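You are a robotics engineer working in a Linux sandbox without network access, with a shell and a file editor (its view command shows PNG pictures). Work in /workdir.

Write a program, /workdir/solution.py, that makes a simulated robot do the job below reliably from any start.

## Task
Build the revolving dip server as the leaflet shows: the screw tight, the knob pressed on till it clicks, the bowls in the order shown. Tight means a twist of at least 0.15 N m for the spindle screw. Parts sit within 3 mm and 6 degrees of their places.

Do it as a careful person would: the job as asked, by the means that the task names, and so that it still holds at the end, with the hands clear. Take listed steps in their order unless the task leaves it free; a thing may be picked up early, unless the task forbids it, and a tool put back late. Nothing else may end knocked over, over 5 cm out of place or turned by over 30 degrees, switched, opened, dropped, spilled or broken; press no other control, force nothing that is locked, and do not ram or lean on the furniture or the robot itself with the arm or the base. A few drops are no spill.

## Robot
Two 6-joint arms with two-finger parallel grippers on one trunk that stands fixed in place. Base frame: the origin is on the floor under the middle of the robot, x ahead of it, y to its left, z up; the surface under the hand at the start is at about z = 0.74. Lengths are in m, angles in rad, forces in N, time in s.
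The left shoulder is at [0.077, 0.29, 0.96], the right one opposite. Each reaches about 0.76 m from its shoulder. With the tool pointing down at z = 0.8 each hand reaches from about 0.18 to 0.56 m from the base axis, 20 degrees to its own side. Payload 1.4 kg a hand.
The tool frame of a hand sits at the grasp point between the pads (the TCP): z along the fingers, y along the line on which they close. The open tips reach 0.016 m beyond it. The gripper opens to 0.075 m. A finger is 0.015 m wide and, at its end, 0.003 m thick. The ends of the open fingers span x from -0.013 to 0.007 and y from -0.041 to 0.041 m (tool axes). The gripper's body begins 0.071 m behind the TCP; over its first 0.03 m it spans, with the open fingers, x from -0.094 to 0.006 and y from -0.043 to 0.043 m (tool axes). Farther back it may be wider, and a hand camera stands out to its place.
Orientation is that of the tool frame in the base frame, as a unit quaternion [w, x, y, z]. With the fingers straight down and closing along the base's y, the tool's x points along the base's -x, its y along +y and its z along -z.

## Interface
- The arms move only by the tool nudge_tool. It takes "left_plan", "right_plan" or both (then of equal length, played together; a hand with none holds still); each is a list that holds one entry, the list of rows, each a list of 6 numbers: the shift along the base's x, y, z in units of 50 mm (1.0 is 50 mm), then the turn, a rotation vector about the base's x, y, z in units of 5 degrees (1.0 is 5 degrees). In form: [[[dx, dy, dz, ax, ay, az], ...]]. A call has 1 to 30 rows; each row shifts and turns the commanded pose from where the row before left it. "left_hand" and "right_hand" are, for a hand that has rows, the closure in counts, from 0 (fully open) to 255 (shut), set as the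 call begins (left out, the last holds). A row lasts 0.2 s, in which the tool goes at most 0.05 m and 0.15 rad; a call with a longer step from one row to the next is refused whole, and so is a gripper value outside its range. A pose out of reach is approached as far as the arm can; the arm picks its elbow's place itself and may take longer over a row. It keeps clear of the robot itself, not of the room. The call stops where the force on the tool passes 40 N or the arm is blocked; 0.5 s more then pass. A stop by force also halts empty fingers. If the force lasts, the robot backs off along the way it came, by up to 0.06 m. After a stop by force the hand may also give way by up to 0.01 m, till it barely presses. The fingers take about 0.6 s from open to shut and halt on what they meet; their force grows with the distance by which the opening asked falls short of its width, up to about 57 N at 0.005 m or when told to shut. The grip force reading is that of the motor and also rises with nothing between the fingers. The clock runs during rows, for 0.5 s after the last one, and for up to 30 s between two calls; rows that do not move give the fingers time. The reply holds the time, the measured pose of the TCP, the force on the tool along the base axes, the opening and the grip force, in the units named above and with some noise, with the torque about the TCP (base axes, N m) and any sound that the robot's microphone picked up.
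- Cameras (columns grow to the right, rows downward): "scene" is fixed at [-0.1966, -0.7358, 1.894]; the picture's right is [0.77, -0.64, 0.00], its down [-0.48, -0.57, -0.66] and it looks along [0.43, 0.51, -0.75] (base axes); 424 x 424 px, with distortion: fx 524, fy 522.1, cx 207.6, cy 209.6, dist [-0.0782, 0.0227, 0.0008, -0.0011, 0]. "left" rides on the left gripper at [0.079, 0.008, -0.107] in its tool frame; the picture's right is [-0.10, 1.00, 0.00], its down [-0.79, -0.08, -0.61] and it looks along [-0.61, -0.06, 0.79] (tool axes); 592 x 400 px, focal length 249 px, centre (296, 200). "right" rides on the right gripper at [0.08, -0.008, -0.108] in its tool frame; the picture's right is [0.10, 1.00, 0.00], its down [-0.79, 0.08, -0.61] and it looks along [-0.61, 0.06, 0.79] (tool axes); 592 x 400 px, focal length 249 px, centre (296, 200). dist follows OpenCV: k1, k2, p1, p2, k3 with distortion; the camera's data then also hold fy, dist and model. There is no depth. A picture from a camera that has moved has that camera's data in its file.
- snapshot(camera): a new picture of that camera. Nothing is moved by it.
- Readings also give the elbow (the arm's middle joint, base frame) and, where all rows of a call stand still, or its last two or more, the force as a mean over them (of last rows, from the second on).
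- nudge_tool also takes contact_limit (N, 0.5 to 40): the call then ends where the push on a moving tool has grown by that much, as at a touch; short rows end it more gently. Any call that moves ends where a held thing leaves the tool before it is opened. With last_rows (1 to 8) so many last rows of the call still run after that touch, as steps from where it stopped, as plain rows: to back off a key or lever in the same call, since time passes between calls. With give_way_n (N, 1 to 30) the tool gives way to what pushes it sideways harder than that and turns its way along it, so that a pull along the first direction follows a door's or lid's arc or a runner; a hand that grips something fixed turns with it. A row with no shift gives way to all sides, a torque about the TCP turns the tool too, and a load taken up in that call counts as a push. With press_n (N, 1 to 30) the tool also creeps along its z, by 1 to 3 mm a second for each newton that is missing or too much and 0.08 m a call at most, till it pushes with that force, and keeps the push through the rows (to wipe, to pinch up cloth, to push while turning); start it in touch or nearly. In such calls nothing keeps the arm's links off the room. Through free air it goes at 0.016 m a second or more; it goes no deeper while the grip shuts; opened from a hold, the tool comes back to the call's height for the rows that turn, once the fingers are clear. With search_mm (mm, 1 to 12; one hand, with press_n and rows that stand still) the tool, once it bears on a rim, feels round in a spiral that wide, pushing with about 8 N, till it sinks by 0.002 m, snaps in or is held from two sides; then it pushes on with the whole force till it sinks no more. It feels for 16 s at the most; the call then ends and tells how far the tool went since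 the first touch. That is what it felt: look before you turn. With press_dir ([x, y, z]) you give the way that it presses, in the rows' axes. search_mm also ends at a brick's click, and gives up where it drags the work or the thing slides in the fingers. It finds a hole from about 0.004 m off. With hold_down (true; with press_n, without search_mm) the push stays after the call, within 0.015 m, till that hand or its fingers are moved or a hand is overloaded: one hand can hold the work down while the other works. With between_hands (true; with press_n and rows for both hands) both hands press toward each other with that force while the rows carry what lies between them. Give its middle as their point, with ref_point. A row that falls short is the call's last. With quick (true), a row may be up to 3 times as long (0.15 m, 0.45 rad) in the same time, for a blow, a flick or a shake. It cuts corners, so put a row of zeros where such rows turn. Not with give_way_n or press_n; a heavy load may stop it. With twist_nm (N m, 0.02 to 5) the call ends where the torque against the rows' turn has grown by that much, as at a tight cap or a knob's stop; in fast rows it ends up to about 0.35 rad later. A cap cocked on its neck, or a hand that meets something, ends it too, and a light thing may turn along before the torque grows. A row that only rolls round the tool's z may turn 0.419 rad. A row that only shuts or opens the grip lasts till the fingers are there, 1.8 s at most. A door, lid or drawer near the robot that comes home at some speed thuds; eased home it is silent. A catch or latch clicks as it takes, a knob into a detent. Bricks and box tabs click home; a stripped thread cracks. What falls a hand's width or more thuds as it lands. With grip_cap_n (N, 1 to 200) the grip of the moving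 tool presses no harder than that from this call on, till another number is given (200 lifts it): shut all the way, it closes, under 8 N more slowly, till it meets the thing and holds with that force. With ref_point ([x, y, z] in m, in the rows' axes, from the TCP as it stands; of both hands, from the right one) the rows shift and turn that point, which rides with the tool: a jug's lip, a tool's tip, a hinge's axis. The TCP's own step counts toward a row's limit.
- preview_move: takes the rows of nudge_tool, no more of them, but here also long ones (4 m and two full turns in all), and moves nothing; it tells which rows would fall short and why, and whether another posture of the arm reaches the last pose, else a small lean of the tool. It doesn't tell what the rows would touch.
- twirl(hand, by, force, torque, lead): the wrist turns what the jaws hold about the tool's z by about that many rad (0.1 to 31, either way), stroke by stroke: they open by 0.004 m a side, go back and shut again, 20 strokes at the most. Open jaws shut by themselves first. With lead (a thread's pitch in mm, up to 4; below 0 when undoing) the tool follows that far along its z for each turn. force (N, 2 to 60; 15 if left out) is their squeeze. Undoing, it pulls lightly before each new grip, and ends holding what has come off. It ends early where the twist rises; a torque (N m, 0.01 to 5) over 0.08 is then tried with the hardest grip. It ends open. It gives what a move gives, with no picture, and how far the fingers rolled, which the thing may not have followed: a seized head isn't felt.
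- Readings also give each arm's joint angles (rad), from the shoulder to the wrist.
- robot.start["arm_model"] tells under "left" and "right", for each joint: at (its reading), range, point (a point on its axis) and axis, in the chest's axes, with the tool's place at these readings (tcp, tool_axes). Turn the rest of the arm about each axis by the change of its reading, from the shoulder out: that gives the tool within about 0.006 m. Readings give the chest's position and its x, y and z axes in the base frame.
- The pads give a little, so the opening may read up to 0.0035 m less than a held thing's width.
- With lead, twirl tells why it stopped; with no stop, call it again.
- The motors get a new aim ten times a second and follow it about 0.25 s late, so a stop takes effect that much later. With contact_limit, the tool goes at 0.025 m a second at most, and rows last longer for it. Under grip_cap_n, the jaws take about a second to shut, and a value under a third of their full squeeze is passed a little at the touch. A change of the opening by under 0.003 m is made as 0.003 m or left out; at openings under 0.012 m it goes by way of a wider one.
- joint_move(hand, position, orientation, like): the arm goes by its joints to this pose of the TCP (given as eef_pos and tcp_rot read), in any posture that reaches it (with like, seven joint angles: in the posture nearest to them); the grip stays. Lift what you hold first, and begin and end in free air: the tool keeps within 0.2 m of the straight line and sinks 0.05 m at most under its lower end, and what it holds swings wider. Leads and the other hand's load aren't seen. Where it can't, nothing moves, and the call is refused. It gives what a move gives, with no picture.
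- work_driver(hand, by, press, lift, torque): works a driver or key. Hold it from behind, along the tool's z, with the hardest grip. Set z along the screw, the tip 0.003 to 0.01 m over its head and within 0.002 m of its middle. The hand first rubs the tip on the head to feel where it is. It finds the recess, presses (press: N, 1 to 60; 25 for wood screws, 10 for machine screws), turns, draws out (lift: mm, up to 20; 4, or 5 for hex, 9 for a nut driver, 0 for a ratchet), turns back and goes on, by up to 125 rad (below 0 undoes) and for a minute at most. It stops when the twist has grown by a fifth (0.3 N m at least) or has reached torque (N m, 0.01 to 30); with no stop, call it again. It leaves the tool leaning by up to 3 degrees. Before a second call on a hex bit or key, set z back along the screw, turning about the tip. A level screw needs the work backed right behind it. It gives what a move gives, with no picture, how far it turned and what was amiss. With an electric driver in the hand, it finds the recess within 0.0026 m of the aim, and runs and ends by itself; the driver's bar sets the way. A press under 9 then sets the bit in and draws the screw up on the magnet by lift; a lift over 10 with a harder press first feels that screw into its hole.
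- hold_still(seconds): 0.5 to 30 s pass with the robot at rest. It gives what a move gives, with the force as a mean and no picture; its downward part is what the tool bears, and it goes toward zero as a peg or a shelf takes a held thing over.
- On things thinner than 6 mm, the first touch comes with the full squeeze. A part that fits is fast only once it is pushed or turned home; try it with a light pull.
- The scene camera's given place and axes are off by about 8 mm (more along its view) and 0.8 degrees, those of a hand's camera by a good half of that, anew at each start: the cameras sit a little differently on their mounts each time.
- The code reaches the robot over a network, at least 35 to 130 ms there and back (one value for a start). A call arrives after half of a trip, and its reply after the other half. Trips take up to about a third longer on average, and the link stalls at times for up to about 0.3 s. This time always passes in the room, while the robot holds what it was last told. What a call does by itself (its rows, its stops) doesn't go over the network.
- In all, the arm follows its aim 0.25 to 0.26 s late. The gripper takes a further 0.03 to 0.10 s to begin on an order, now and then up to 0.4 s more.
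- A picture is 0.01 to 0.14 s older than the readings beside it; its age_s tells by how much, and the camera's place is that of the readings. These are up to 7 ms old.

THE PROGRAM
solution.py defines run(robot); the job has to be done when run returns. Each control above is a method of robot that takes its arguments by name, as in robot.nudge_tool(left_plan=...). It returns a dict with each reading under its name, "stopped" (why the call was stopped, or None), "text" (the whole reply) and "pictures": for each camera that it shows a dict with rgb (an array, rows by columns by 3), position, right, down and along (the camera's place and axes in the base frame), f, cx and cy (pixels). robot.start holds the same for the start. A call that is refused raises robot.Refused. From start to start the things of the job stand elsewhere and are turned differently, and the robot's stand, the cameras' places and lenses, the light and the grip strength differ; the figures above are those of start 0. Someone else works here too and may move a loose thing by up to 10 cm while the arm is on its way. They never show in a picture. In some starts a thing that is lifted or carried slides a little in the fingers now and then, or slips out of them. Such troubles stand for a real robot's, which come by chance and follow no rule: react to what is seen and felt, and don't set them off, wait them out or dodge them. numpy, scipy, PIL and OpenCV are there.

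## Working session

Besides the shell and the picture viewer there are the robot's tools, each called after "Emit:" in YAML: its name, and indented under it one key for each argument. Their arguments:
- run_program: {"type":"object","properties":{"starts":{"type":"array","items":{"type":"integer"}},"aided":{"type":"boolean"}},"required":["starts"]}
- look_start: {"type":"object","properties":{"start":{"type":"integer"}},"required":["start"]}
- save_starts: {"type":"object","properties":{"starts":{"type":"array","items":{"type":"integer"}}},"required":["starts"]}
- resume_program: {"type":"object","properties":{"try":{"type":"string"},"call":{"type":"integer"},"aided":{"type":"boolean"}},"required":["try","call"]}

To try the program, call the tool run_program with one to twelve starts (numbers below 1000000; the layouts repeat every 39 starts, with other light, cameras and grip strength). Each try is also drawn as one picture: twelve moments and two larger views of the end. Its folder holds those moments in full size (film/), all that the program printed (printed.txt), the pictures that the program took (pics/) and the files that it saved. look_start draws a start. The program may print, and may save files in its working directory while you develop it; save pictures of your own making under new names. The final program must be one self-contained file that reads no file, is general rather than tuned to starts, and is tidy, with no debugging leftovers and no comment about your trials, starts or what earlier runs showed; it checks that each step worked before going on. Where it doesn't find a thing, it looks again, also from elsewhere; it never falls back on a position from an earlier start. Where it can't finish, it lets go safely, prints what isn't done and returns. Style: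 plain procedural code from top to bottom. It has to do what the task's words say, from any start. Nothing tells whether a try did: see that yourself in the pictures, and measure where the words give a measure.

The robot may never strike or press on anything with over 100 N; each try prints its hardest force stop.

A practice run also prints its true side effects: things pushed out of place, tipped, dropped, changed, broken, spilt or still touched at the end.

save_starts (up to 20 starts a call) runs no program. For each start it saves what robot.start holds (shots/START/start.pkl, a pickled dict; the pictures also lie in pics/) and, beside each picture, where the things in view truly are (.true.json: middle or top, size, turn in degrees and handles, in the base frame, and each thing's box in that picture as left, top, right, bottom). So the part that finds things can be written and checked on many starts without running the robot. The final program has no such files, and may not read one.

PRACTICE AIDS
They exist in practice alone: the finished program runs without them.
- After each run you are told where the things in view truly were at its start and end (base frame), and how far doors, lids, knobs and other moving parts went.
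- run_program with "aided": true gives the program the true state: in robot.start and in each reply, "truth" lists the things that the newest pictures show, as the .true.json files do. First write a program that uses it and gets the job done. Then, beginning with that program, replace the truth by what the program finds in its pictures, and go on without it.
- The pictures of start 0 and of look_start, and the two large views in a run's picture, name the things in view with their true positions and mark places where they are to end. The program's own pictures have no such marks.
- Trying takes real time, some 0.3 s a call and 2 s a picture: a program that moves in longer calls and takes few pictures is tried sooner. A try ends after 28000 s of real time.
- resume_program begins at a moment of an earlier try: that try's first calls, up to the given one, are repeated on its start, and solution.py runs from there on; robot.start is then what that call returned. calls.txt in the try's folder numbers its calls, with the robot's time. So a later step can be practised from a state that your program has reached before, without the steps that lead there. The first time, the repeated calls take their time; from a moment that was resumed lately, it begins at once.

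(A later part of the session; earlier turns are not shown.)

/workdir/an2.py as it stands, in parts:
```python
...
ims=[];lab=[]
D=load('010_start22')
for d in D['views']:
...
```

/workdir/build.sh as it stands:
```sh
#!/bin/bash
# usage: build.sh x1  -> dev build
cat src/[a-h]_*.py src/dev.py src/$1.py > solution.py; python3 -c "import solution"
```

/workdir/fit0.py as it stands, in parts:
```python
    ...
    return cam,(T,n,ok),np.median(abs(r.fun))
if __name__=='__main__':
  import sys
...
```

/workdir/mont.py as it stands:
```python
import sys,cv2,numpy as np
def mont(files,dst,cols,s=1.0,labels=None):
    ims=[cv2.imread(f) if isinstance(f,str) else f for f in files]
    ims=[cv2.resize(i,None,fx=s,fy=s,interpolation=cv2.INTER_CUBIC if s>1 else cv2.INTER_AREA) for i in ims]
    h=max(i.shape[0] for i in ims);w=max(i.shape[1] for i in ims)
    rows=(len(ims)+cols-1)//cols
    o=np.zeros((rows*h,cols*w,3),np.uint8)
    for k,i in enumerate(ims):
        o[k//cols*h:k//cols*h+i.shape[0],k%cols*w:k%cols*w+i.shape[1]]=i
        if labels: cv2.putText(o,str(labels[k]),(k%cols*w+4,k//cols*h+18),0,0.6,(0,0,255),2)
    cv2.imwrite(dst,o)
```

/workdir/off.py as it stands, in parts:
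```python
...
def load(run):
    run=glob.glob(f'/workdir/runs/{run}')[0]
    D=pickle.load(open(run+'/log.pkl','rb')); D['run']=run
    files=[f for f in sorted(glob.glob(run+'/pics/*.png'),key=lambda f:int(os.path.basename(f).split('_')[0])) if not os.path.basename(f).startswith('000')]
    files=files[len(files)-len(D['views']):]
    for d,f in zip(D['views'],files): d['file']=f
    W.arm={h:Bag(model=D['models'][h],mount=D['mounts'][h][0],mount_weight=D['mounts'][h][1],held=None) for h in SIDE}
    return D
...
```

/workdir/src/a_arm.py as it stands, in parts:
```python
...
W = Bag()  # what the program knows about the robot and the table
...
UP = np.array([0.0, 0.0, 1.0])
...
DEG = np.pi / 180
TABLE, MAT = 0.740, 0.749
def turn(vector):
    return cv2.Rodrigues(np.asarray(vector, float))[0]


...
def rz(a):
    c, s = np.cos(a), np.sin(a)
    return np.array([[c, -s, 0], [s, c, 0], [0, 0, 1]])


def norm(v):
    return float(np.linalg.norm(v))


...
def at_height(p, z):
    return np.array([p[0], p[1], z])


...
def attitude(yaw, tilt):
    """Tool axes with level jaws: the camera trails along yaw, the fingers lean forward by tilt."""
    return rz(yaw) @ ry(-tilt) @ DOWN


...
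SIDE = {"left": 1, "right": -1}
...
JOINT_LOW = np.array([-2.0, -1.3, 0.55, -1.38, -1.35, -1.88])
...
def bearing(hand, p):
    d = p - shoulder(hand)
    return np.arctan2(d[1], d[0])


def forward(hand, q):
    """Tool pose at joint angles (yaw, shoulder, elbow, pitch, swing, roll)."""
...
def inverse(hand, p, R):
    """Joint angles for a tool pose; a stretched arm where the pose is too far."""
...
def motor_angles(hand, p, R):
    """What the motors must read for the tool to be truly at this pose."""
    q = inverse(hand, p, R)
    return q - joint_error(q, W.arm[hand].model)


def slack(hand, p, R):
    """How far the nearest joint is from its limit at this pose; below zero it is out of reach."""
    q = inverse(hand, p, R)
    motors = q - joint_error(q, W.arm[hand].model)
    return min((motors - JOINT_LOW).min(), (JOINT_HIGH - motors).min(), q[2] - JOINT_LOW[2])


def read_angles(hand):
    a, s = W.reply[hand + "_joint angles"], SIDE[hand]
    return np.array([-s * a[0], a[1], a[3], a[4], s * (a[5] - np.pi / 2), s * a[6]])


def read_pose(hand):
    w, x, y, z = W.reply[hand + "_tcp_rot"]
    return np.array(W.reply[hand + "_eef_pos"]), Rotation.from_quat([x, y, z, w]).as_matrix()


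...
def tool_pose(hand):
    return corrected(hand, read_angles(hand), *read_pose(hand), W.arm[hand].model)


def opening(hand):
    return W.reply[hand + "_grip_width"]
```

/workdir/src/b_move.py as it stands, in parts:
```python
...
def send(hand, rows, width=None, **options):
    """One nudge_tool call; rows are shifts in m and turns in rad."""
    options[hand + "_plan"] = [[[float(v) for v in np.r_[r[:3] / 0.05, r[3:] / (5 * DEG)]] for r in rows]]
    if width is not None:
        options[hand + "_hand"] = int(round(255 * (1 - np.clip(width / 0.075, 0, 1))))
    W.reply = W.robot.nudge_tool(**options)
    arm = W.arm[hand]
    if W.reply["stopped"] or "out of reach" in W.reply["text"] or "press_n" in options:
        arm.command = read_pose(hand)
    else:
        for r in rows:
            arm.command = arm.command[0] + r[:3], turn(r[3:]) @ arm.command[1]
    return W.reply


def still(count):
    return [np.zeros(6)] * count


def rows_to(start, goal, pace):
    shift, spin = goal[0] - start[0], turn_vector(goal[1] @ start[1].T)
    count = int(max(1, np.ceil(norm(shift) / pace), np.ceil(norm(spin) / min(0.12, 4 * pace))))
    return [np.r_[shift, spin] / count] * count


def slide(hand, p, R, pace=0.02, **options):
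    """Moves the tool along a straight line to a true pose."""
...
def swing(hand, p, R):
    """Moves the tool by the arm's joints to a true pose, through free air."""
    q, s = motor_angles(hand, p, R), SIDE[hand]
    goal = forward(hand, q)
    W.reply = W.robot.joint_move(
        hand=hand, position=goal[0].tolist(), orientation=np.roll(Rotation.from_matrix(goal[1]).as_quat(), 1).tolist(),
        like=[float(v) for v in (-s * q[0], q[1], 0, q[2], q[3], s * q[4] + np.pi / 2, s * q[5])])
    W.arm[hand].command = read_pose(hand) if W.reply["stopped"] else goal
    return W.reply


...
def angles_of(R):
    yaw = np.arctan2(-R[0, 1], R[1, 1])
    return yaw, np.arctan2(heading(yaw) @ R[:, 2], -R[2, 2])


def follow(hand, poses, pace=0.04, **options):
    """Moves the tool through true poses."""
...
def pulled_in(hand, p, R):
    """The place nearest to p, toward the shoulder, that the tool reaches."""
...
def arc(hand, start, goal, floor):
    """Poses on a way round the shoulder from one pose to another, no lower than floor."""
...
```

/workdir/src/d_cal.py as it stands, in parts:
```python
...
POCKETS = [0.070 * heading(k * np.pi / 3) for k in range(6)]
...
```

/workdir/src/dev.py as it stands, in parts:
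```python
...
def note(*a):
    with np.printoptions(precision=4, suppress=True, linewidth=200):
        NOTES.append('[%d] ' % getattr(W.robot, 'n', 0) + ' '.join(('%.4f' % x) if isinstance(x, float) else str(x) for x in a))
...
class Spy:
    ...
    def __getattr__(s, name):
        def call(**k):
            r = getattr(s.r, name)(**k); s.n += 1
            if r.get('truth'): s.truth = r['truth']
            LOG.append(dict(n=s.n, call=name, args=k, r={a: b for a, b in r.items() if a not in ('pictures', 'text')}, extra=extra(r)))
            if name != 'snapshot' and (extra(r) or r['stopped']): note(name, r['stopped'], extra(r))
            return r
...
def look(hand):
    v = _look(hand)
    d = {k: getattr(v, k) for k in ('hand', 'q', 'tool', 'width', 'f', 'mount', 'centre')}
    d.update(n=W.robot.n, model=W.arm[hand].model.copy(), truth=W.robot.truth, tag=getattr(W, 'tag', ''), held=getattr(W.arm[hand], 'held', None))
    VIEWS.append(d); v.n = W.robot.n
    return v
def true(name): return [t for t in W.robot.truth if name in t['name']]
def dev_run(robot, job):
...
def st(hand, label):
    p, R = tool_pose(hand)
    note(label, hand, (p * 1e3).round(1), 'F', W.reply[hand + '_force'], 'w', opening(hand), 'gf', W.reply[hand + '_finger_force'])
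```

View /workdir/v/a.png

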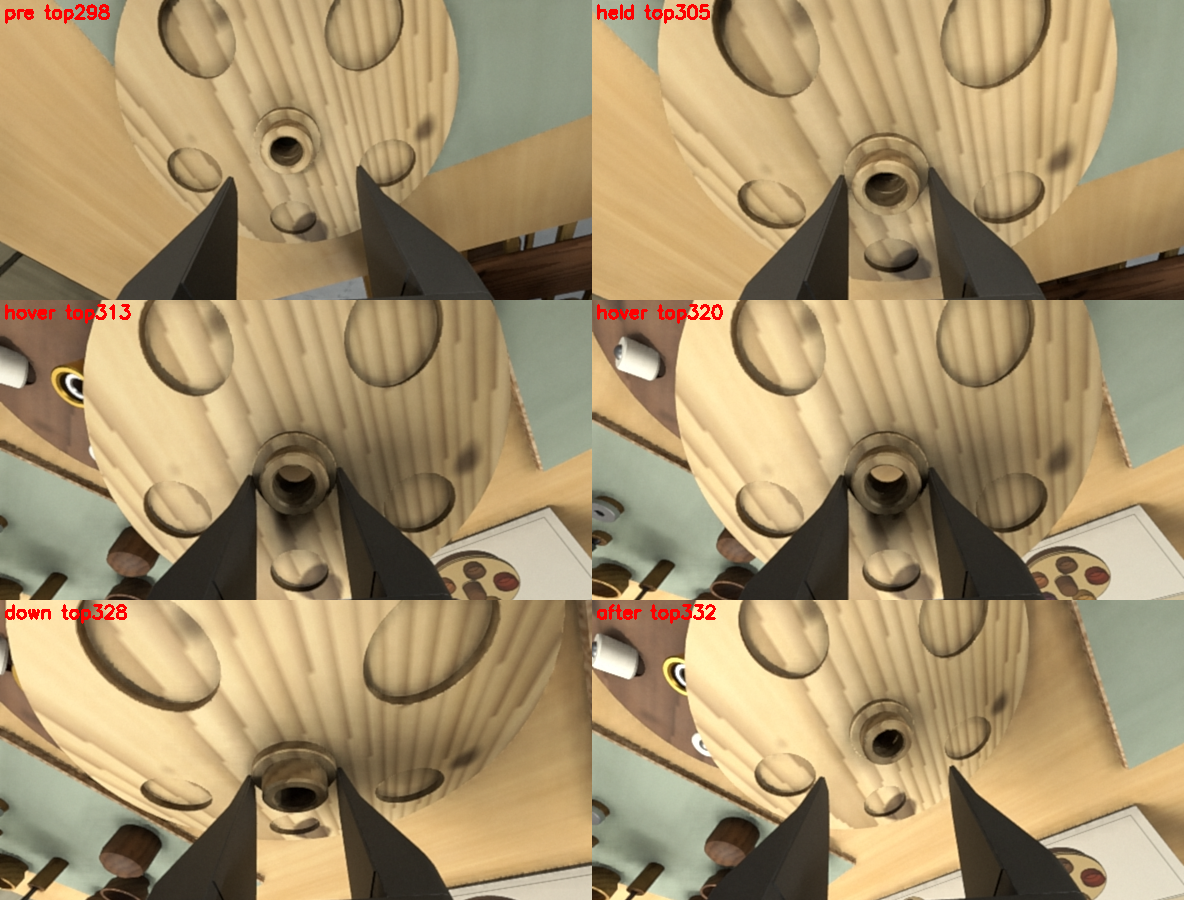

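```bash
cd /workdir
grep -A1 lowered runs/010_start22/notes.txt | grep -v '^--' | cut -c1-150 | head -12
cat > an3.py <<'E'
from off import *
def replay(D):
    cmd={}; out=[]; prev={}
    for e in D['log']:
        if e['call']=='snapshot': continue
        W.reply=e['r']; a=e['args']
        h=a.get('hand') or ('left' if 'left_plan' in a else 'right')
        if e['call']=='joint_move':
            w,x,y,z=a['orientation']; cmd[h]=(np.array(a['position']),Rotation.from_quat([x,y,z,w]).as_matrix())
        elif e['r']['stopped'] or 'press_n' in a or any('out of reach' in t for t in e['extra']): cmd[h]=read_pose(h)
        else:
            for r in np.array(a[h+'_plan'][0]): cmd[h]=(cmd[h][0]+r[:3]*.05,turn(r[3:]*5*DEG)@cmd[h][1])
        q=inverse(h,*read_pose(h)); c=inverse(h,*cmd[h])
        if h in prev: out.append((e['n'],h,e['call'],q,q-prev[h],c-q,opening(h)))
        prev[h]=q
    return out
if __name__=='__main__':
    D=load('010_start22'); o=replay(D)
    for n,h,c,q,dq,lag,w in o:
        if 72<=n<=104: print(n,c[:5],(dq*1e3).round(1),(lag*1e3).round(1))
    for h in SIDE:
        dq=np.array([x[4] for x in o if x[1]==h and x[0]<294]); lag=np.array([x[5] for x in o if x[1]==h and x[0]<294])
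        for j in range(6):
            for s in (1,-1):
                m=(dq[:,j]*s>.002)&(abs(dq[:,j])<.06); b=dq[:,j]*s>=.06
                print(h,j,s,'small',m.sum(),(np.percentile(lag[m,j],[10,50,90])*1e3).round(1) if m.any() else '','big',b.sum(),(np.percentile(lag[b,j],[10,50,90])*1e3).round(1) if b.any() else '')
E
python3 an3.py
```

```text
[65] lowered left [460.  -22.8 780.8] F [1.0, -2.3, 1.2] w 0.0206 gf 21.0000
[67] ('ball glide', [0.456, -0.022, 0.765], 1, [0.754, 0.775]) aim [460.502  -21.3551 787.3349]
[104] lowered left [506.3  23.9 780.7] F [2.5, -1.7, 2.0] w 0.0206 gf 21.5000
[106] ('ball glide', [0.504, 0.029, 0.766], 0, [0.755, 0.776]) aim [507.0202  24.958  787.1723]
[142] lowered left [488.7  90.5 780.1] F [4.5, -2.2, 1.7] w 0.0209 gf 22.2000
[144] ('ball glide', [0.485, 0.096, 0.765], 0, [0.754, 0.775]) aim [487.3585  91.3966 787.0889]
[180] lowered left [420.6 109.  786.2] F [-0.9, 1.1, 1.8] w 0.0205 gf 22.5000
[182] ('ball glide', [0.419, 0.113, 0.771], 1, [0.76, 0.782]) aim [418.9168 110.3891 787.4125]
[218] lowered left [368.   59.3 781.6] F [0.6, -0.4, 1.2] w 0.0205 gf 20.7000
[220] ('ball glide', [0.369, 0.063, 0.767], 1, [0.757, 0.778]) aim [367.1548  59.7597 785.8221]
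[254] lowered left [391.  -10.5 786. ] F [4.2, -3.6, 4.3] w 0.0205 gf 20.8000
[256] ('ball glide', [0.391, -0.006, 0.771], 1, [0.761, 0.782]) aim [388.46    -8.103  786.4136]
72 nudge [  1.2 -13.5  18.9  -8.2   0.    0.7] [ -0.1  -1.9 -25.2  15.1   8.4  -2.5]
73 nudge [ 931.9 -889.4 1548.2 -800.1  -58.3 -992.4] [  2.4  10.6  13.3 -14.6  -6.4  -2.3]
74 nudge [ 1.1  1.5  0.4 -1.9 -0.   0.9] [  1.3   9.1  12.9 -12.7  -6.3  -3.2]
76 nudge [  -0.8  100.1   56.4 -156.5   -0.    -1.2] [ 2.1 12.6  4.5 -8.5 -6.3 -2. ]
77 nudge [  1.8  10.9  17.3 -25.8  -1.8   0.3] [ 0.9 17.3 -4.5 -2.3 -7.6 -3. ]
78 nudge [-2.6  8.8 -1.1 -1.4 -0.7  0.7] [ 3.  15.7 -9.5  1.  -9.1 -4.3]
79 nudge [ 1.8  3.4 -3.2 -0.2 -0.1  0.2] [  2.8  13.8 -13.4   6.6 -10.9  -6.3]
80 nudge [ 0.8  2.1 -5.3  4.3 -6.2 -2.6] [ 2.  11.7 -8.1  2.4 -4.7 -3.7]
81 nudge [  0.9 -61.8 -23.5 101.4   0.7   1.1] [ -0.7 -14.8  -5.5   3.6   1.9  -1.7]
82 nudge [ 0.2  0.1 -0.7  0.6 -0.  -0.2] [ -0.9 -14.9  -4.8   3.    1.9  -1.5]
84 nudge [ -856.8   866.9 -1597.4   700.1    -0.1    -1.4] [ 2.8 13.3  1.1 -8.4  1.9 -0.1]
85 nudge [  0.7   1.7  29.8 -37.9  -0.5  -0.7] [ 4.5 21.4 -7.4  1.2  3.2 -0.4]
86 nudge [ 1.7 17.2  0.2  3.5  0.6  0.9] [ 4.7  8.5 -1.9 -6.2  3.8 -1.8]
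87 nudge [  0.6   5.7 -19.6   3.7   0.5  -0.7] [ 4.7  8.1 -6.1  4.2  4.1 -1.5]
88 nudge [-0.1 -3.8 13.2 -9.3  0.   0.1] [  4.8   3.9 -10.   13.1   4.7  -1.5]
89 nudge [ 0.1 -9.8 20.3 -8.1  1.4 -0.2] [  4.7   9.6 -33.4  29.    4.   -1.2]
90 nudge [ 0.1 -1.3  2.6 -1.3 -0.  -0.1] [  4.7  10.9 -36.   30.3   4.   -1.1]
92 nudge [   0.2   52.6 -168.7  101.4   -0.4   -0.8] [  3.   41.1 -52.3  30.7   4.5   1.3]
93 nudge [ 0.  18.2  3.7 -5.2  0.2  5. ] [  1.4  29.6 -37.6  17.5   4.7  -1.6]
94 nudge [ -2.9  18.  -33.   17.4   1.5  -1.6] [  2.8  25.4 -32.9  13.    3.5  -0.6]
95 nudge [  1.6   7.8 -17.    4.8  -1.    0.4] [  1.8  16.6 -16.8   7.4   3.9  -1.3]
96 nudge [  0.2  -3.1  26.2 -14.8  -0.1   0.5] [  1.1   3.6 -12.5   7.    4.   -2. ]
97 nudge [-0.7  2.5 -5.   6.8  1.   0.6] [ 1.8  1.1 -7.5  0.2  3.  -2.6]
99 nudge [ -1.5   3.2 -13.5  -2.4  -0.7  -1. ] [  1.3  17.3 -42.9  25.1   3.5  -0.7]
100 nudge [ -0.2 -10.3  16.8  -4.6  -0.5   0.2] [  0.7  24.4 -57.4  29.9   4.1   0. ]
101 nudge [ -1.1   7.4 -24.5  15.2   0.5  -0.8] [  1.3  27.1 -54.2  24.4   3.9   1.6]
102 nudge [  0.5   5.3 -17.9   6.2  -0.5  -1.1] [  1.   18.  -22.    7.    4.4   3.5]
103 nudge [ -0.8 -13.4  60.5 -43.   -0.9   1.5] [  1.6  13.2 -32.9  21.3   5.5   3.7]
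104 nudge [ -0.5 -16.2  52.4 -41.2  -2.8   0.2] [  1.2  20.5 -25.2  10.8   4.2   1.4]
left 0 1 small 10 [-1.3  1.3  5.6] big 11 [-0.2  2.1  9.4]
left 0 -1 small 13 [-4.1 -0.3  2.7] big 10 [-1.7  2.1  3.6]
left 1 1 small 67 [ 3.5 12.6 25.2] big 16 [ 5.1 11.1 17.5]
left 1 -1 small 25 [-12.8   3.6  13.4] big 14 [-15.6  -6.8  15.1]
left 2 1 small 57 [-25.2  -4.5   9.1] big 12 [-5.6 -0.1 12.8]
left 2 -1 small 56 [-39.6  -8.4   6.5] big 16 [-28.3  -4.    6.8]
left 3 1 small 47 [-7.   2.7 17.3] big 22 [-7.9  6.1 16.1]
left 3 -1 small 58 [-5.4  3.8 16.8] big 13 [-10.6  -2.5   3.9]
left 4 1 small 24 [-4.7  2.3  7.6] big 1 [8.3 8.3 8.3]
left 4 -1 small 22 [-7.5 -0.5  5.7] big 0 
left 5 1 small 18 [-2.9 -0.3  5.5] big 8 [1.4 4.4 5.3]
left 5 -1 small 18 [-8.1 -2.5  1.6] big 7 [-8.7 -4.1 -2.3]
right 0 1 small 3 [-1.4  1.7  2.2] big 5 [-3.9  2.5  3.3]
right 0 -1 small 2 [-2.6 -2.4 -2.2] big 4 [-5.  -2.5 -0.2]
right 1 1 small 10 [-5.8  4.7  9.5] big 6 [ 2.8 10.  13.9]
right 1 -1 small 5 [-18.2  -3.4   8.5] big 3 [-14.  -12.2 -11.9]
right 2 1 small 8 [-12.5   3.3   7.9] big 5 [-0.5  6.7 10.6]
right 2 -1 small 10 [-14.2  -2.3   5.3] big 5 [-11.1  -7.5  10. ]
right 3 1 small 11 [-7.9 -0.   5. ] big 5 [-8.5  0.9  5.2]
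right 3 -1 small 8 [-6.3 -0.4  6.5] big 4 [-8.7 -5.3 -1.7]
right 4 1 small 5 [-1.9  4.5  8. ] big 2 [4.2 4.5 4.8]
right 4 -1 small 6 [-5.9 -2.6  2.9] big 1 [-8.4 -8.4 -8.4]
right 5 1 small 4 [-3.8 -0.4  1.7] big 4 [2.  4.6 7.4]
right 5 -1 small 5 [-3.7 -1.8  1.5] big 4 [-4.8 -3.5 -2.1]
```

```bash
cd /workdir && cat > an4.py <<'E'
from an3 import *
D=load('010_start22'); o=replay(D)
for n,h,c,q,dq,lag,w in o:
    if n in (84,88,89,92,99,100,103,104) or 160<=n<=180: print(n,q.round(2),(dq*1e3).round(1),(lag*1e3).round(1))
X=np.array([np.r_[x[3],x[5]] for x in o if x[0]<294])
for lo,hi in ((0,.6),(.6,.7),(.7,.8),(.8,.9),(.9,1.1),(1.1,1.5),(1.5,3)):
    m=(X[:,2]>=lo)&(X[:,2]<hi); print(lo,hi,m.sum(),(np.percentile(X[m,8],[5,50,95])*1e3).round() if m.any() else '')
for lo,hi in ((0,1),(1,1.2),(1.2,1.3),(1.3,1.35),(1.35,1.4),(1.4,1.5)):
    m=(X[:,3]>=lo)&(X[:,3]<hi); print('q4',lo,hi,m.sum(),(np.percentile(X[m,8],[5,50,95])*1e3).round() if m.any() else '')
E
python3 an4.py
```

```text
84 [-0.55  1.23  0.6   1.14  0.01 -0.03] [ -856.8   866.9 -1597.4   700.1    -0.1    -1.4] [ 2.8 13.3  1.1 -8.4  1.9 -0.1]
88 [-0.55  1.25  0.62  1.1   0.01 -0.03] [-0.1 -3.8 13.2 -9.3  0.   0.1] [  4.8   3.9 -10.   13.1   4.7  -1.5]
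89 [-0.55  1.24  0.64  1.1   0.01 -0.03] [ 0.1 -9.8 20.3 -8.1  1.4 -0.2] [  4.7   9.6 -33.4  29.    4.   -1.2]
92 [-0.55  1.29  0.48  1.2   0.01 -0.03] [   0.2   52.6 -168.7  101.4   -0.4   -0.8] [  3.   41.1 -52.3  30.7   4.5   1.3]
99 [-0.55  1.33  0.44  1.2   0.01 -0.03] [ -1.5   3.2 -13.5  -2.4  -0.7  -1. ] [  1.3  17.3 -42.9  25.1   3.5  -0.7]
100 [-0.55  1.32  0.46  1.2   0.01 -0.03] [ -0.2 -10.3  16.8  -4.6  -0.5   0.2] [  0.7  24.4 -57.4  29.9   4.1   0. ]
103 [-0.55  1.32  0.47  1.18  0.01 -0.03] [ -0.8 -13.4  60.5 -43.   -0.9   1.5] [  1.6  13.2 -32.9  21.3   5.5   3.7]
104 [-0.56  1.31  0.53  1.14  0.01 -0.03] [ -0.5 -16.2  52.4 -41.2  -2.8   0.2] [  1.2  20.5 -25.2  10.8   4.2   1.4]
160 [-0.49  0.84  1.35  0.94  0.01 -0.03] [-302.7  362.5 -686.1  287.7   -2.6 -111.2] [ 1.5 19.4 -8.   4.9  1.5 -5. ]
161 [-0.49  0.86  1.37  0.93  0.01 -0.03] [  0.5  21.   12.5 -15.   -0.2  -4.3] [  2.4  17.4 -14.    2.4   2.5  -3.8]
162 [-0.49  0.87  1.35  0.93  0.01 -0.03] [  0.1   7.9 -11.7   3.8   0.   -2. ] [  3.3  17.1 -14.5   2.2   3.4  -2.6]
163 [-0.49  0.88  1.34  0.94  0.01 -0.03] [ 0.7  7.  -9.3  2.3  0.  -0.7] [ 3.4 11.1 -7.7  0.3  4.2 -1.6]
164 [-0.49  0.88  1.34  0.93  0.01 -0.03] [-0.3 -0.6  0.1 -0.9  2.4  0.3] [ 3.9  7.1 -2.4 -0.6  2.6 -1. ]
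165 [-0.49  0.87  1.35  0.93  0.01 -0.03] [ 0.6 -0.4  1.1 -0.8  0.  -0.6] [ 3.6  2.8  2.5 -1.7  2.2  0.5]
166 [-0.49  0.87  1.35  0.93  0.01 -0.03] [ 0.1 -0.5  1.  -0.5  0.  -0.1] [ 3.5  3.3  1.6 -1.2  2.2  0.5]
168 [-0.48  0.87  1.35  0.93  0.01 -0.03] [ 0.1 -2.5  3.6 -1.6 -2.   3.8] [  1.4   6.7 -10.9   7.9   3.8  -0.1]
169 [-0.49  0.87  1.35  0.94  0.01 -0.03] [-2.   1.8 -3.4  5.9  1.   0.1] [  1.7   7.7 -19.1  10.5   3.4   0.8]
170 [-0.49  0.88  1.33  0.95  0.01 -0.03] [  0.    2.5 -20.2  11.4  -0.6  -0. ] [  1.3   8.  -10.1   5.2   4.    1.3]
171 [-0.49  0.88  1.33  0.95  0.01 -0.03] [-0.1 -0.4  1.3 -2.8  0.5  0. ] [ 1.   7.  -2.8  1.6  3.9  1.8]
172 [-0.49  0.87  1.33  0.94  0.01 -0.03] [ 1.6 -1.5  5.9 -4.3  0.   0.3] [-0.9  6.9 -0.1  0.8  4.1  2. ]
173 [-0.49  0.87  1.34  0.94  0.01 -0.03] [-1.1 -0.2  1.2 -1.  -0.  -0.9] [ 0.1  7.1 -1.3  1.8  4.1  2.8]
175 [-0.49  0.88  1.34  0.94  0.01 -0.03] [-1.2  1.5  2.8 -4.3 -0.   1.2] [-0.2 11.3 -4.1  2.1  4.2  3.3]
176 [-0.49  0.88  1.34  0.93  0.01 -0.03] [-1.4  0.5  2.1 -2.6 -0.  -0.6] [ 0.6 15.2 -8.3  4.1  4.4  4.7]
177 [-0.49  0.88  1.34  0.94  0.01 -0.03] [ 0.4  5.1 -2.6  3.9  0.6  1.5] [ 0.6 14.2 -9.6  1.7  4.   3.8]
178 [-0.49  0.88  1.34  0.94  0.01 -0.03] [-0.2  0.2 -0.3  0.2 -0.   0.2] [  0.9  16.  -14.1   3.2   3.8   3.7]
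179 [-0.49  0.88  1.34  0.94  0.01 -0.03] [ 0.5  0.9  0.  -2.9  0.5 -0.5] [  0.6  16.8 -18.8   7.5   3.3   4. ]
180 [-0.49  0.89  1.34  0.92  0.01 -0.03] [ -0.7   5.7   2.3 -18.6  -1.6   0.7] [  0.7  18.3   8.2 -16.8   0.9  -0.3]
0 0.6 35 [-53.  -5.  24.]
0.6 0.7 39 [-46. -14.   3.]
0.7 0.8 14 [-20.   2.  11.]
0.8 0.9 4 [-24. -14.  -5.]
0.9 1.1 26 [-7.  2. 14.]
1.1 1.5 48 [-17.  -6.   7.]
1.5 3 72 [-13.  -2.  11.]
q4 0 1 103 [-14.  -4.   8.]
q4 1 1.2 57 [-36.  -3.  12.]
q4 1.2 1.3 59 [-45. -10.  19.]
q4 1.3 1.35 10 [-45.  -6.  26.]
q4 1.35 1.4 9 [-18.   2.  12.]
q4 1.4 1.5 0 
```

```bash
cd /workdir && cat >> src/dev.py <<'E'
def restore(robot, text):
    S = pickle.loads(text)
    W.robot, W.reply, W.sightings, W.places = robot, robot.start, [], []
    if 'left_eef_pos' not in W.reply: W.reply = robot.hold_still(seconds=.5)
    W.arm = {h: Bag(**S['arm'][h]) for h in SIDE}
    for h in SIDE: W.arm[h].command = read_pose(h); W.arm[h].trail = np.zeros(3)
    W.base, W.base_yaw = S['base'], S['yaw']
E
cat > src/xlib.py <<'E'
TIP = np.array([.0005, 0, .0157])
JOINT_LOW[2] = .8
def travel(hand, p, R, floor):
    way = arc(hand, tool_pose(hand), (p, R), floor)
    return follow(hand, way[:1] + way + way[-1:] + [(p, R)])
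def stance(hand, tip, tilt0=0, up=0.02, veers=(0, 30, -30, 60, -60)):
    b = bearing(hand, tip)
    for tilt in np.arange(tilt0, 50, 2.5) * DEG:
        for veer in veers:
            R = attitude(b + veer * DEG, tilt); p = tip - R @ TIP
            if min(slack(hand, p, R), slack(hand, p + up * UP, R)) > 0: return R
def approach(hand, p, R):
    arm = W.arm[hand]; frame = rz(bearing(hand, p)); aim = p + frame @ arm.trail
    follow(hand, [(aim + frame @ [0, .010, .020], R)] * 2 + [(aim + frame @ [0, .005, .014], R), (aim + .008 * UP, R), (aim + .004 * UP, R), (aim, R), (aim, R)])
    e = p - tool_pose(hand)[0]; arm.trail = arm.trail + frame.T @ e
    return frame.T @ e * 1e3
def sink(hand, depth, pace=.003, **k):
    n = int(np.ceil(depth / pace)); return send(hand, [np.r_[0, 0, -depth / n, 0, 0, 0]] * n, **k)
def nearest(name, p): return min(true(name), key=lambda t: norm(np.array(t['centre']) - p))
def brief(t): return (t['name'], t['centre'], t['tilt'], t['foot_top_z'])
def foot(t): return at_height(t['centre'], t['foot_top_z'][0])
def move_part(h, name, c, grip, seat, rise, w, cap=25, entry=None, search=False, press=0, floor=.875, veers=(0, 30, -30, 60, -60), hover=.004, over=.003):
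    entry = seat[2] if entry is None else entry
    Ra, Rb = stance(h, c + grip * UP, veers=veers), stance(h, at_height(seat, entry) + grip * UP)
    tilt = max(angles_of(Ra)[1], angles_of(Rb)[1]) / DEG
    Ra, Rb = stance(h, c + grip * UP, tilt, veers=veers), stance(h, at_height(seat, entry) + grip * UP, tilt)
    note('----', name, 'tilt', tilt)
    p = c + grip * UP - Ra @ TIP
    send(h, still(1), w); travel(h, pulled_in(h, p + rise * UP, Ra), Ra, .885); note(approach(h, p + (rise - .01) * UP, Ra)); W.tag = 'pre ' + name; look(h)
    t = nearest(name, c); c = at_height(t['centre'], c[2]); p = c + grip * UP - Ra @ TIP
    note(approach(h, p + (rise - .01) * UP, Ra)); sink(h, tool_pose(h)[0][2] - p[2], .006); note('grasp error', (tool_pose(h)[0] - p) * 1e3)
    send(h, still(4), 0, grip_cap_n=cap); st(h, 'shut'); g = tool_pose(h)
    rel = g[1].T @ (c - g[0]); rel[1] = 0
    slide(h, p + .035 * UP, Ra, .008); st(h, 'lifted'); W.tag = 'held ' + name; look(h)
    aim = at_height(seat, entry) - Rb @ rel
    travel(h, aim + .035 * UP, Rb, floor + grip)
    for k, z in enumerate((.014, hover, hover)):
        e = approach(h, aim + z * UP, Rb); W.tag = 'hover ' + name; look(h); t = nearest(name, aim)
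        note(e, brief(t)); aim = tool_pose(h)[0] + at_height(seat, entry) - foot(t)
    st(h, 'hover')
    sink(h, tool_pose(h)[0][2] - aim[2] + min(entry - seat[2], .006) + over); st(h, 'entered'); note('depth', (aim - tool_pose(h)[0]) * 1e3)
    if search and aim[2] - tool_pose(h)[0][2] < .003: send(h, still(5), press_n=8, search_mm=4, press_dir=[0, 0, -1]); st(h, 'searched')
    elif entry - seat[2] > .006: sink(h, entry - seat[2] - .006); st(h, 'lowered')
    if press: send(h, still(12), press_n=press, press_dir=[0, 0, -1]); st(h, 'pressed')
    W.tag = 'down ' + name; look(h); note(brief(nearest(name, aim)), 'aim', aim * 1e3)
    return Rb
def leave(h, name, w, R):
    p = tool_pose(h)[0]
    send(h, still(2), w); slide(h, pulled_in(h, p + .05 * UP, R), R, .012); W.tag = 'after ' + name; look(h); note(brief(nearest(name, p)), brief(true('base')[0]) if true('base') else '')
    if true('base'): W.base = at_height(true('base')[0]['centre'], TABLE)
def away(h):
    R = attitude(0, 5 * DEG); travel(h, np.array([.27, .37 * SIDE[h], .96]), R, .92)
E
python3 - <<'E'
s=open('/workdir/runs/010_start22/state.pkl','rb').read()
import pickle,numpy as np
S=pickle.loads(s); S['base']=np.array([.436,.046,.74])
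open('/workdir/src/state22.py','w').write('STATE = %r\n'%pickle.dumps(S))
E
cat src/xlib.py src/state22.py > src/x4.py; cat >> src/x4.py <<'E'
def job(robot):
    restore(robot, STATE); h = 'left'
    R = move_part(h, 'glide', np.array([.395, .213, .749]), .009, at_height(W.base + rz(W.base_yaw) @ POCKETS[5], .7535), .04, .038, entry=.761, search=True); leave(h, 'glide', .034, R)
    away(h); h = 'right'
    R = move_part(h, 'bush', np.array([.331, -.185, .749]), .028, at_height(W.base, .761), .04, .04, entry=.804, search=True); leave(h, 'bush', .04, R)
    away(h); h = 'left'
    R = move_part(h, 'top', np.array([.554, .383, .749]), .017, at_height(W.base, .775), .04, .07, cap=57, entry=.807, search=True, floor=.875); leave(h, 'top', .07, R)
    away(h); h = 'right'; note('top done'); W.arm['left'].trail = np.zeros(3)
    R = move_part(h, 'washer', np.array([.307, -.271, .755]), .0035, at_height(W.base, .803), .04, .045, entry=.807, search=True); leave(h, 'washer', .045, R)
    note('washer done')
def run(robot): dev_run(robot, job)
E
./build.sh x4
```

```text
(no output)
```

Emit:
resume_program:
  try: "010_start22"
  call: 222
  aided: true

```text
start 22: the program ran to its end; ended at 397 s after 119 calls; force stops 0; side effects: none; picture: runs/011_start22/film.png
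truly, at the start (base frame, m): server base middle [0.436, 0.046, 0.772], turned -74.0 degrees; ball glide middle [0.372, 0.389, 0.759], turned 95.0 degrees; ball glide middle [0.336, 0.387, 0.759], turned -89.0 degrees; ball glide middle [0.337, 0.329, 0.759], turned -89.0 degrees; ball glide middle [0.347, 0.281, 0.759], turned -168.0 degrees; ball glide middle [0.336, 0.244, 0.759], turned -5.0 degrees; ball glide middle [0.395, 0.213, 0.759], turned -89.0 degrees; spindle bush middle [0.331, -0.185, 0.772], turned 38.0 degrees; server top middle [0.554, 0.383, 0.765], turned 84.0 degrees; stepped washer middle [0.307, -0.271, 0.759], turned -82.0 degrees; walnut dip bowl middle [0.476, -0.283, 0.764], turned -82.0 degrees; cherry dip bowl middle [0.482, -0.386, 0.764], turned 54.0 degrees; purpleheart dip bowl middle [0.513, -0.153, 0.764], turned -18.0 degrees; oak dip bowl middle [0.352, -0.42, 0.764], turned -78.0 degrees; padauk dip bowl middle [0.56, -0.271, 0.764], turned -82.0 degrees; spindle screw middle [0.317, -0.34, 0.762], turned -82.0 degrees
truly, at the end (base frame, m): server base middle [0.437, 0.046, 0.772], turned -74.0 degrees; spindle bush middle [0.437, 0.045, 0.784], turned 59.0 degrees; server top middle [0.437, 0.045, 0.791], turned 41.0 degrees; stepped washer middle [0.437, 0.046, 0.81], turned -45.0 degrees; walnut dip bowl middle [0.476, -0.283, 0.764], turned -82.0 degrees; cherry dip bowl middle [0.482, -0.386, 0.764], turned 54.0 degrees; purpleheart dip bowl middle [0.513, -0.153, 0.764], turned -18.0 degrees; oak dip bowl middle [0.352, -0.42, 0.764], turned -78.0 degrees; padauk dip bowl middle [0.56, -0.271, 0.764], turned -82.0 degrees; dome knob middle [0.432, -0.182, 0.77], turned 138.0 degrees; first server parts board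 middle [0.475, 0.332, 0.744], turned -89.0 degrees; second server parts board middle [0.435, -0.284, 0.764], turned -82.0 degrees; leaflet middle [0.781, -0.021, 0.873], turned -95.0 degrees; blue tee hex key middle [0.395, -0.34, 0.797], turned -82.0 degrees; finishing pyramid middle [0.519, 0.707, 0.9], turned 90.0 degrees
```

```bash
cd /workdir; ls runs | tail -2; cut -c1-220 runs/011*/notes.txt
```

```text
010_start22
011_start22
[0] ---- glide tilt 0.0000
[3] [ -5.557    0.7318 -12.629 ]
[6] [ 1.0132  0.5949 -0.2708]
[7] grasp error [ 0.3498 -0.4962 -0.1171]
[8] shut left [401.3 263.7 771.4] F [0.4, -0.1, 1.6] w 0.0205 gf 21.2000
[9] lifted left [400.8 263.2 810.6] F [-0.5, -0.1, -1.7] w 0.0205 gf 21.2000
[15] [-2.2709 -1.4487 -2.0022] ('ball glide', [0.391, -0.001, 0.785], 0, [0.775, 0.796])
[18] [ 0.3398 -0.0707  0.0528] ('ball glide', [0.387, -0.005, 0.775], 0, [0.764, 0.785])
[21] [-1.1285  0.4102 -0.1972] ('ball glide', [0.388, -0.005, 0.776], 0, [0.766, 0.787])
[21] hover left [387.5  -8.7 790.4] F [-0.6, 0.6, 1.0] w 0.0205 gf 21.0000
[22] entered left [386.8  -8.2 780.3] F [-1.1, 1.0, 3.5] w 0.0205 gf 21.0000
[22] depth [0.1658 0.0342 5.0573]
[23] lowered left [386.9  -8.1 780.3] F [0.0, -1.0, 4.2] w 0.0205 gf 21.2000
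[25] ('ball glide', [0.387, -0.004, 0.767], 0, [0.756, 0.777]) aim [387.0109  -8.1906 785.3504]
[29] ('ball glide', [0.387, -0.004, 0.764], 0, [0.754, 0.775]) ('server base', [0.436, 0.046, 0.772], 0, [0.74, 0.804])
[30] ---- bush tilt 15.0000
[33] [-0.4361 -1.3842 -3.9123]
[36] [-1.4034 -0.8082 -0.0553]
[37] grasp error [1.9965 0.5214 1.4366]
[38] shut right [ 328.9 -186.6  792.7] F [-0.3, 1.0, 1.4] w 0.0214 gf 21.6000
[39] lifted right [ 322.7 -188.1  822.4] F [-0.9, -1.2, -2.5] w 0.0214 gf 22.4000
[45] [ 2.0086 -1.1075 -0.8727] ('spindle bush', [0.431, 0.042, 0.839], 0, [0.815, 0.862])
[48] [-0.8712  0.2652 -0.9338] ('spindle bush', [0.436, 0.047, 0.833], 0, [0.809, 0.856])
[51] [ 2.628  -0.3661  3.9749] ('spindle bush', [0.434, 0.044, 0.827], 1, [0.804, 0.851])
[51] hover right [435.8  45.6 851.4] F [2.2, 3.5, 3.2] w 0.0214 gf 22.0000
[52] entered right [435.5  45.7 851. ] F [3.1, 4.5, 5.5] w 0.0214 gf 22.0000
[52] depth [2.2369 1.9179 0.4046]
[53] nudge_tool stopped in row 5 (right hand): it sank and bears again, or is held from two sides; the commanded pose is now the measured one ['the right tool went since the first touch: [0.0021, 0.0016, -0.0429]', 'stop
[53] searched right [436.8  48.3 808.5] F [0.0, 0.8, -0.5] w 0.0214 gf 22.3000
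[55] ('spindle bush', [0.436, 0.046, 0.784], 1, [0.761, 0.808]) aim [437.7782  47.6266 851.3608]
[59] ('spindle bush', [0.436, 0.045, 0.784], 0, [0.761, 0.808]) ('server base', [0.436, 0.046, 0.772], 0, [0.74, 0.804])
[60] ---- top tilt 10.0000
[63] [3.9914 3.3552 5.9681]
[66] [-2.0959  0.8953 -6.4045]
[67] grasp error [ 1.9525 -0.7583 -0.0682]
[68] shut left [553.1 380.9 780.2] F [1.6, 1.5, 2.0] w 0.0454 gf 56.8000
[69] lifted left [547.8 377.6 805.3] F [-0.5, 0.8, -4.5] w 0.0454 gf 56.9000
[75] [ 4.34   -6.2004 11.5182] ('server top', [0.437, 0.057, 0.823], 1, [0.805, 0.842])
[78] [-2.1759  2.3259 -1.0214] ('server top', [0.436, 0.042, 0.83], 2, [0.809, 0.852])
[81] [ 2.4099 -1.498   6.4149] ('server top', [0.435, 0.048, 0.826], 1, [0.806, 0.845])
[81] hover left [433.7  46.2 843.2] F [2.7, -1.4, -2.9] w 0.0454 gf 56.4000
[82] entered left [434.9  44.3 838.8] F [1.0, -0.1, -1.8] w 0.0454 gf 55.8000
[82] depth [-0.1529 -0.1201  5.3515]
[83] lowered left [434.5  43.4 815.7] F [0.1, 0.0, -1.8] w 0.0454 gf 57.0000
[85] ('server top', [0.436, 0.046, 0.798], 2, [0.776, 0.82]) aim [434.7351  44.1912 844.1668]
[89] ('server top', [0.437, 0.045, 0.791], 0, [0.775, 0.806]) ('server base', [0.436, 0.046, 0.772], 0, [0.74, 0.804])
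[90] top done
[90] ---- washer tilt 15.0000
[93] [-2.9628  3.0132  0.0538]
[96] [-1.1847  0.8483 -1.0656]
[97] grasp error [ 0.8479 -0.4327 -0.3474]
[98] shut right [ 304.2 -271.7  773.5] F [1.6, 0.1, 1.0] w 0.0289 gf 21.3000
[99] lifted right [ 299.2 -272.   803.7] F [0.5, -0.6, -2.5] w 0.0289 gf 21.5000
[105] [ 1.3204 -1.577   0.9299] ('stepped washer', [0.432, 0.044, 0.821], 0, [0.816, 0.825])
[108] [-0.6699 -0.4345 -5.3655] ('stepped washer', [0.436, 0.046, 0.821], 0, [0.817, 0.826])
[111] [0.123  0.3549 0.378 ] ('stepped washer', [0.436, 0.046, 0.815], 0, [0.81, 0.819])
[111] hover right [436.3  46.6 832.4] F [-0.5, -0.7, 0.5] w 0.0289 gf 20.8000
[112] entered right [436.   46.4 827.2] F [2.4, 2.5, 4.8] w 0.0289 gf 21.7000
[112] depth [0.2766 0.1508 2.1802]
[113] nudge_tool None ['the right tool went since the first touch: [0.0005, 0.0001, -0.0008]']
[113] searched right [435.9  45.8 825.9] F [1.0, 0.4, 9.3] w 0.0289 gf 20.5000
[115] ('stepped washer', [0.437, 0.046, 0.81], 1, [0.805, 0.815]) aim [436.2551  46.5903 829.4067]
[119] ('stepped washer', [0.437, 0.046, 0.81], 0, [0.805, 0.814]) ('server base', [0.437, 0.046, 0.772], 0, [0.74, 0.804])
[119] washer done
[119] real time 201.4101
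```

```bash
cd /workdir
python3 - <<'E'
import pickle,numpy as np,re
s=open('/workdir/src/xlib.py').read()
a=s.index('def approach'); b=s.index('def sink')
s=s[:a]+'''RUN_UP = np.array([.022, .04, .04, -.08, -.025, 0])
def approach(hand, p, R, steps=(1, 1, .65, .3, 0, 0)):
    arm = W.arm[hand]; q = motor_angles(hand, p, R); last = arm.command; rows = []
    if not hasattr(arm, 'lag'): arm.lag = np.array([3, 14, 5, -7, -5, 0]) / 1000
    for s in steps:
        goal = forward(hand, q + arm.lag - s * RUN_UP); rows += rows_to(last, goal, .04); last = goal
    send(hand, rows)
    e = q - inverse(hand, *read_pose(hand)); arm.lag = arm.lag + e * [1, 1, 1, 1, 1, 0] * getattr(W, 'gain', 1)
    return rz(bearing(hand, p)).T @ (p - tool_pose(hand)[0]) * 1e3
'''+s[b:]
open('/workdir/src/xlib.py','w').write(s)
E
cat src/xlib.py src/state22.py > src/x4.py; cat >> src/x4.py <<'E'
def job(robot):
    restore(robot, STATE); h = 'right'; rng = np.random.default_rng(0); W.base = np.array([.437, .046, .74])
    for tip in ([.43, .04, .85], [.33, -.2, .84], [.62, -.25, .86]):
        tip = np.array(tip); R = stance(h, tip); p = tip - R @ TIP; travel(h, p + .03 * UP, R, .9); note(tip, angles_of(R)[1] / DEG)
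        for steps in ((1, 1, .65, .3, 0, 0), (1, 1, 0, 0)):
            E = []; L = []
            for k in range(6): E.append(approach(h, p + rng.uniform(-.002, .002, 3), R, steps)); L.append(W.arm[h].lag * 1e3)
            note(steps, 'first', E[0], 'sd', np.std(E[1:], 0), 'lag', np.mean(L, 0).round(1), np.std(L, 0).round(1))
    R = move_part(h, 'screw', np.array([.317, -.34, .749]), .0185, at_height(W.base, .803), .04, .03, entry=.814, search=False)
    send(h, still(10), press_n=5, press_dir=[0, 0, -1]); st(h, 'pressed')
    leave(h, 'screw', .03, R)
    note('screw in')
def run(robot): dev_run(robot, job)
E
./build.sh x4; tail -3 runs/011_start22/calls.txt
```

```text
339 395.7 s nudge_tool
340 396.5 s nudge_tool
341 396.6 s snapshot
```

Emit:
resume_program:
  try: "011_start22"
  call: 340
  aided: true

```text
start 22: the program ran to its end; ended at 502 s after 69 calls; force stops 0; side effects: none; picture: runs/012_start22/film.png
truly, at the start (base frame, m): server base middle [0.436, 0.046, 0.772], turned -74.0 degrees; ball glide middle [0.372, 0.389, 0.759], turned 95.0 degrees; ball glide middle [0.336, 0.387, 0.759], turned -89.0 degrees; ball glide middle [0.337, 0.329, 0.759], turned -89.0 degrees; ball glide middle [0.347, 0.281, 0.759], turned -168.0 degrees; ball glide middle [0.336, 0.244, 0.759], turned -5.0 degrees; ball glide middle [0.395, 0.213, 0.759], turned -89.0 degrees; spindle bush middle [0.331, -0.185, 0.772], turned 38.0 degrees; server top middle [0.554, 0.383, 0.765], turned 84.0 degrees; stepped washer middle [0.307, -0.271, 0.759], turned -82.0 degrees; walnut dip bowl middle [0.476, -0.283, 0.764], turned -82.0 degrees; cherry dip bowl middle [0.482, -0.386, 0.764], turned 54.0 degrees; purpleheart dip bowl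 middle [0.513, -0.153, 0.764], turned -18.0 degrees; oak dip bowl middle [0.352, -0.42, 0.764], turned -78.0 degrees; padauk dip bowl middle [0.56, -0.271, 0.764], turned -82.0 degrees; spindle screw middle [0.317, -0.34, 0.762], turned -82.0 degrees
truly, at the end (base frame, m): server base middle [0.436, 0.046, 0.772], turned -74.0 degrees; ball glide middle [0.456, -0.022, 0.764], turned 99.0 degrees; ball glide middle [0.486, 0.096, 0.764], turned -121.0 degrees; ball glide middle [0.417, 0.113, 0.764], turned -29.0 degrees; ball glide middle [0.369, 0.063, 0.764], turned -120.0 degrees; spindle bush middle [0.436, 0.045, 0.784], turned 59.0 degrees; server top middle [0.436, 0.045, 0.791], turned 41.0 degrees; stepped washer middle [0.436, 0.045, 0.81], turned -42.0 degrees; walnut dip bowl middle [0.475, -0.283, 0.764], turned -82.0 degrees; cherry dip bowl middle [0.482, -0.387, 0.764], turned 55.0 degrees; purpleheart dip bowl middle [0.512, -0.154, 0.764], turned -18.0 degrees; oak dip bowl middle [0.352, -0.421, 0.764], turned -78.0 degrees; padauk dip bowl middle [0.559, -0.271, 0.764], turned -82.0 degrees; spindle screw middle [0.436, 0.046, 0.816], turned -38.0 degrees; dome knob middle [0.432, -0.183, 0.77], turned 138.0 degrees; first server parts board middle [0.475, 0.332, 0.744], turned -89.0 degrees
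```

```bash
cd /workdir; cut -c1-220 runs/012*/notes.txt; tail -1 runs/012*/calls.txt
```

```text
[1] [0.43 0.04 0.85] 15.0000
[7] (1, 1, 0.65, 0.3, 0, 0) first [-2.0289  1.3999 -2.9621] sd [0.5221 0.5043 1.9596] lag [ 7.  20.7  2.2 -0.9 -6.1  0. ] [1.3 2.5 8.3 6.  1.8 0. ]
[13] (1, 1, 0, 0) first [-0.5401  2.0165 -3.4702] sd [1.0833 0.9919 2.5856] lag [ 6.8 22.3  5.9 -3.1 -3.8  0. ] [ 1.4  4.  11.1  9.   1.6  0. ]
[14] [ 0.33 -0.2   0.84] 0.0000
[20] (1, 1, 0.65, 0.3, 0, 0) first [ 1.7341 -0.7204  1.8133] sd [0.9854 0.3188 0.4991] lag [  3.8  11.9  13.5 -11.1  -4.    0. ] [1.6 3.2 2.6 1.5 1.7 0. ]
[26] (1, 1, 0, 0) first [-1.2169 -1.4234 -0.5174] sd [0.9507 0.754  1.7006] lag [ 3.2 14.1 11.7 -5.3 -2.4  0. ] [2.9 4.2 5.4 5.9 1.2 0. ]
[27] [ 0.62 -0.25  0.86] 30.0000
[33] (1, 1, 0.65, 0.3, 0, 0) first [ 2.1385 -1.3388 -1.2957] sd [1.3117 1.6668 1.5426] lag [ 2.7 18.   6.7 -3.7 -4.5  0. ] [2.1 2.2 8.  5.9 3.3 0. ]
[39] (1, 1, 0, 0) first [-1.6263  0.3476 -5.5154] sd [0.764  0.5382 1.0674] lag [ 3.3 13.  14.2 -3.9 -2.3  0. ] [2.3 6.5 7.4 5.8 4.2 0. ]
[39] ---- screw tilt 15.0000
[42] [ 5.3007 -0.7725  0.4132]
[45] [0.7681 0.2505 0.7384]
[46] grasp error [-1.0815  0.4977  0.7067]
[47] shut right [ 311.7 -339.1  782.6] F [0.8, 0.3, 1.5] w 0.0119 gf 22.5000
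[48] lifted right [ 311.4 -338.9  814.5] F [-0.4, 0.2, -0.5] w 0.0119 gf 22.5000
[54] [-1.1606  1.9045  0.0606] ('spindle screw', [0.439, 0.041, 0.838], 4, [0.825, 0.851])
[57] [-0.6695  0.3575 -0.7094] ('spindle screw', [0.437, 0.047, 0.831], 3, [0.818, 0.845])
[60] [-0.0449  0.84    0.0854] ('spindle screw', [0.438, 0.045, 0.831], 4, [0.818, 0.845])
[60] hover right [434.1  45.1 854.7] F [0.5, -1.2, 1.5] w 0.0119 gf 21.9000
[61] entered right [431.7  45.2 840. ] F [-5.7, -4.0, 0.8] w 0.0119 gf 22.8000
[61] depth [ 1.4047  0.8721 10.7141]
[62] lowered right [431.6  45.4 840.1] F [1.0, 1.2, 3.9] w 0.0119 gf 22.9000
[64] ('spindle screw', [0.436, 0.046, 0.816], 0, [0.803, 0.829]) aim [433.0769  46.1106 850.7059]
[65] pressed right [431.4  45.4 839.9] F [2.6, 2.6, 6.6] w 0.0119 gf 22.6000
[69] ('spindle screw', [0.436, 0.046, 0.816], 0, [0.803, 0.829]) ('server base', [0.436, 0.046, 0.772], 0, [0.74, 0.804])
[69] screw in
[69] real time 87.5065
409 502.2 s snapshot
```

```bash
cd /workdir && cat src/xlib.py src/state22.py > src/x4.py; cat >> src/x4.py <<'E'
def job(robot):
    restore(robot, STATE); away('right'); h = 'left'; W.base = np.array([.436, .046, .74]); JOINT_LOW[2] = .5
    tip = at_height(W.base, .8225); R = attitude(bearing(h, tip) + 0 * DEG, 0); p = tip - R @ TIP; note('slack', slack(h, p, R), inverse(h, p, R))
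    send(h, still(1), .03); travel(h, pulled_in(h, p + .03 * UP, R), R, .885); note(approach(h, p + .012 * UP, R)); note(approach(h, p + .012 * UP, R)); W.tag = 'pre'; look(h)
    sink(h, .012); st(h, 'at')
    for k in range(5):
        W.reply = W.robot.twirl(hand=h, by=12 if k else 3, lead=1.25, torque=.3, force=15); W.arm[h].command = read_pose(h); st(h, 'twirled'); note(W.reply['t'], W.reply[h + '_wrist_torque'], read_angles(h))
        W.tag = 'tw'; look(h); note([brief(t) + (t['yaw'],) for t in true('screw') + true('base')])
def run(robot): dev_run(robot, job)
E
./build.sh x4
```

```text
(no output)
```

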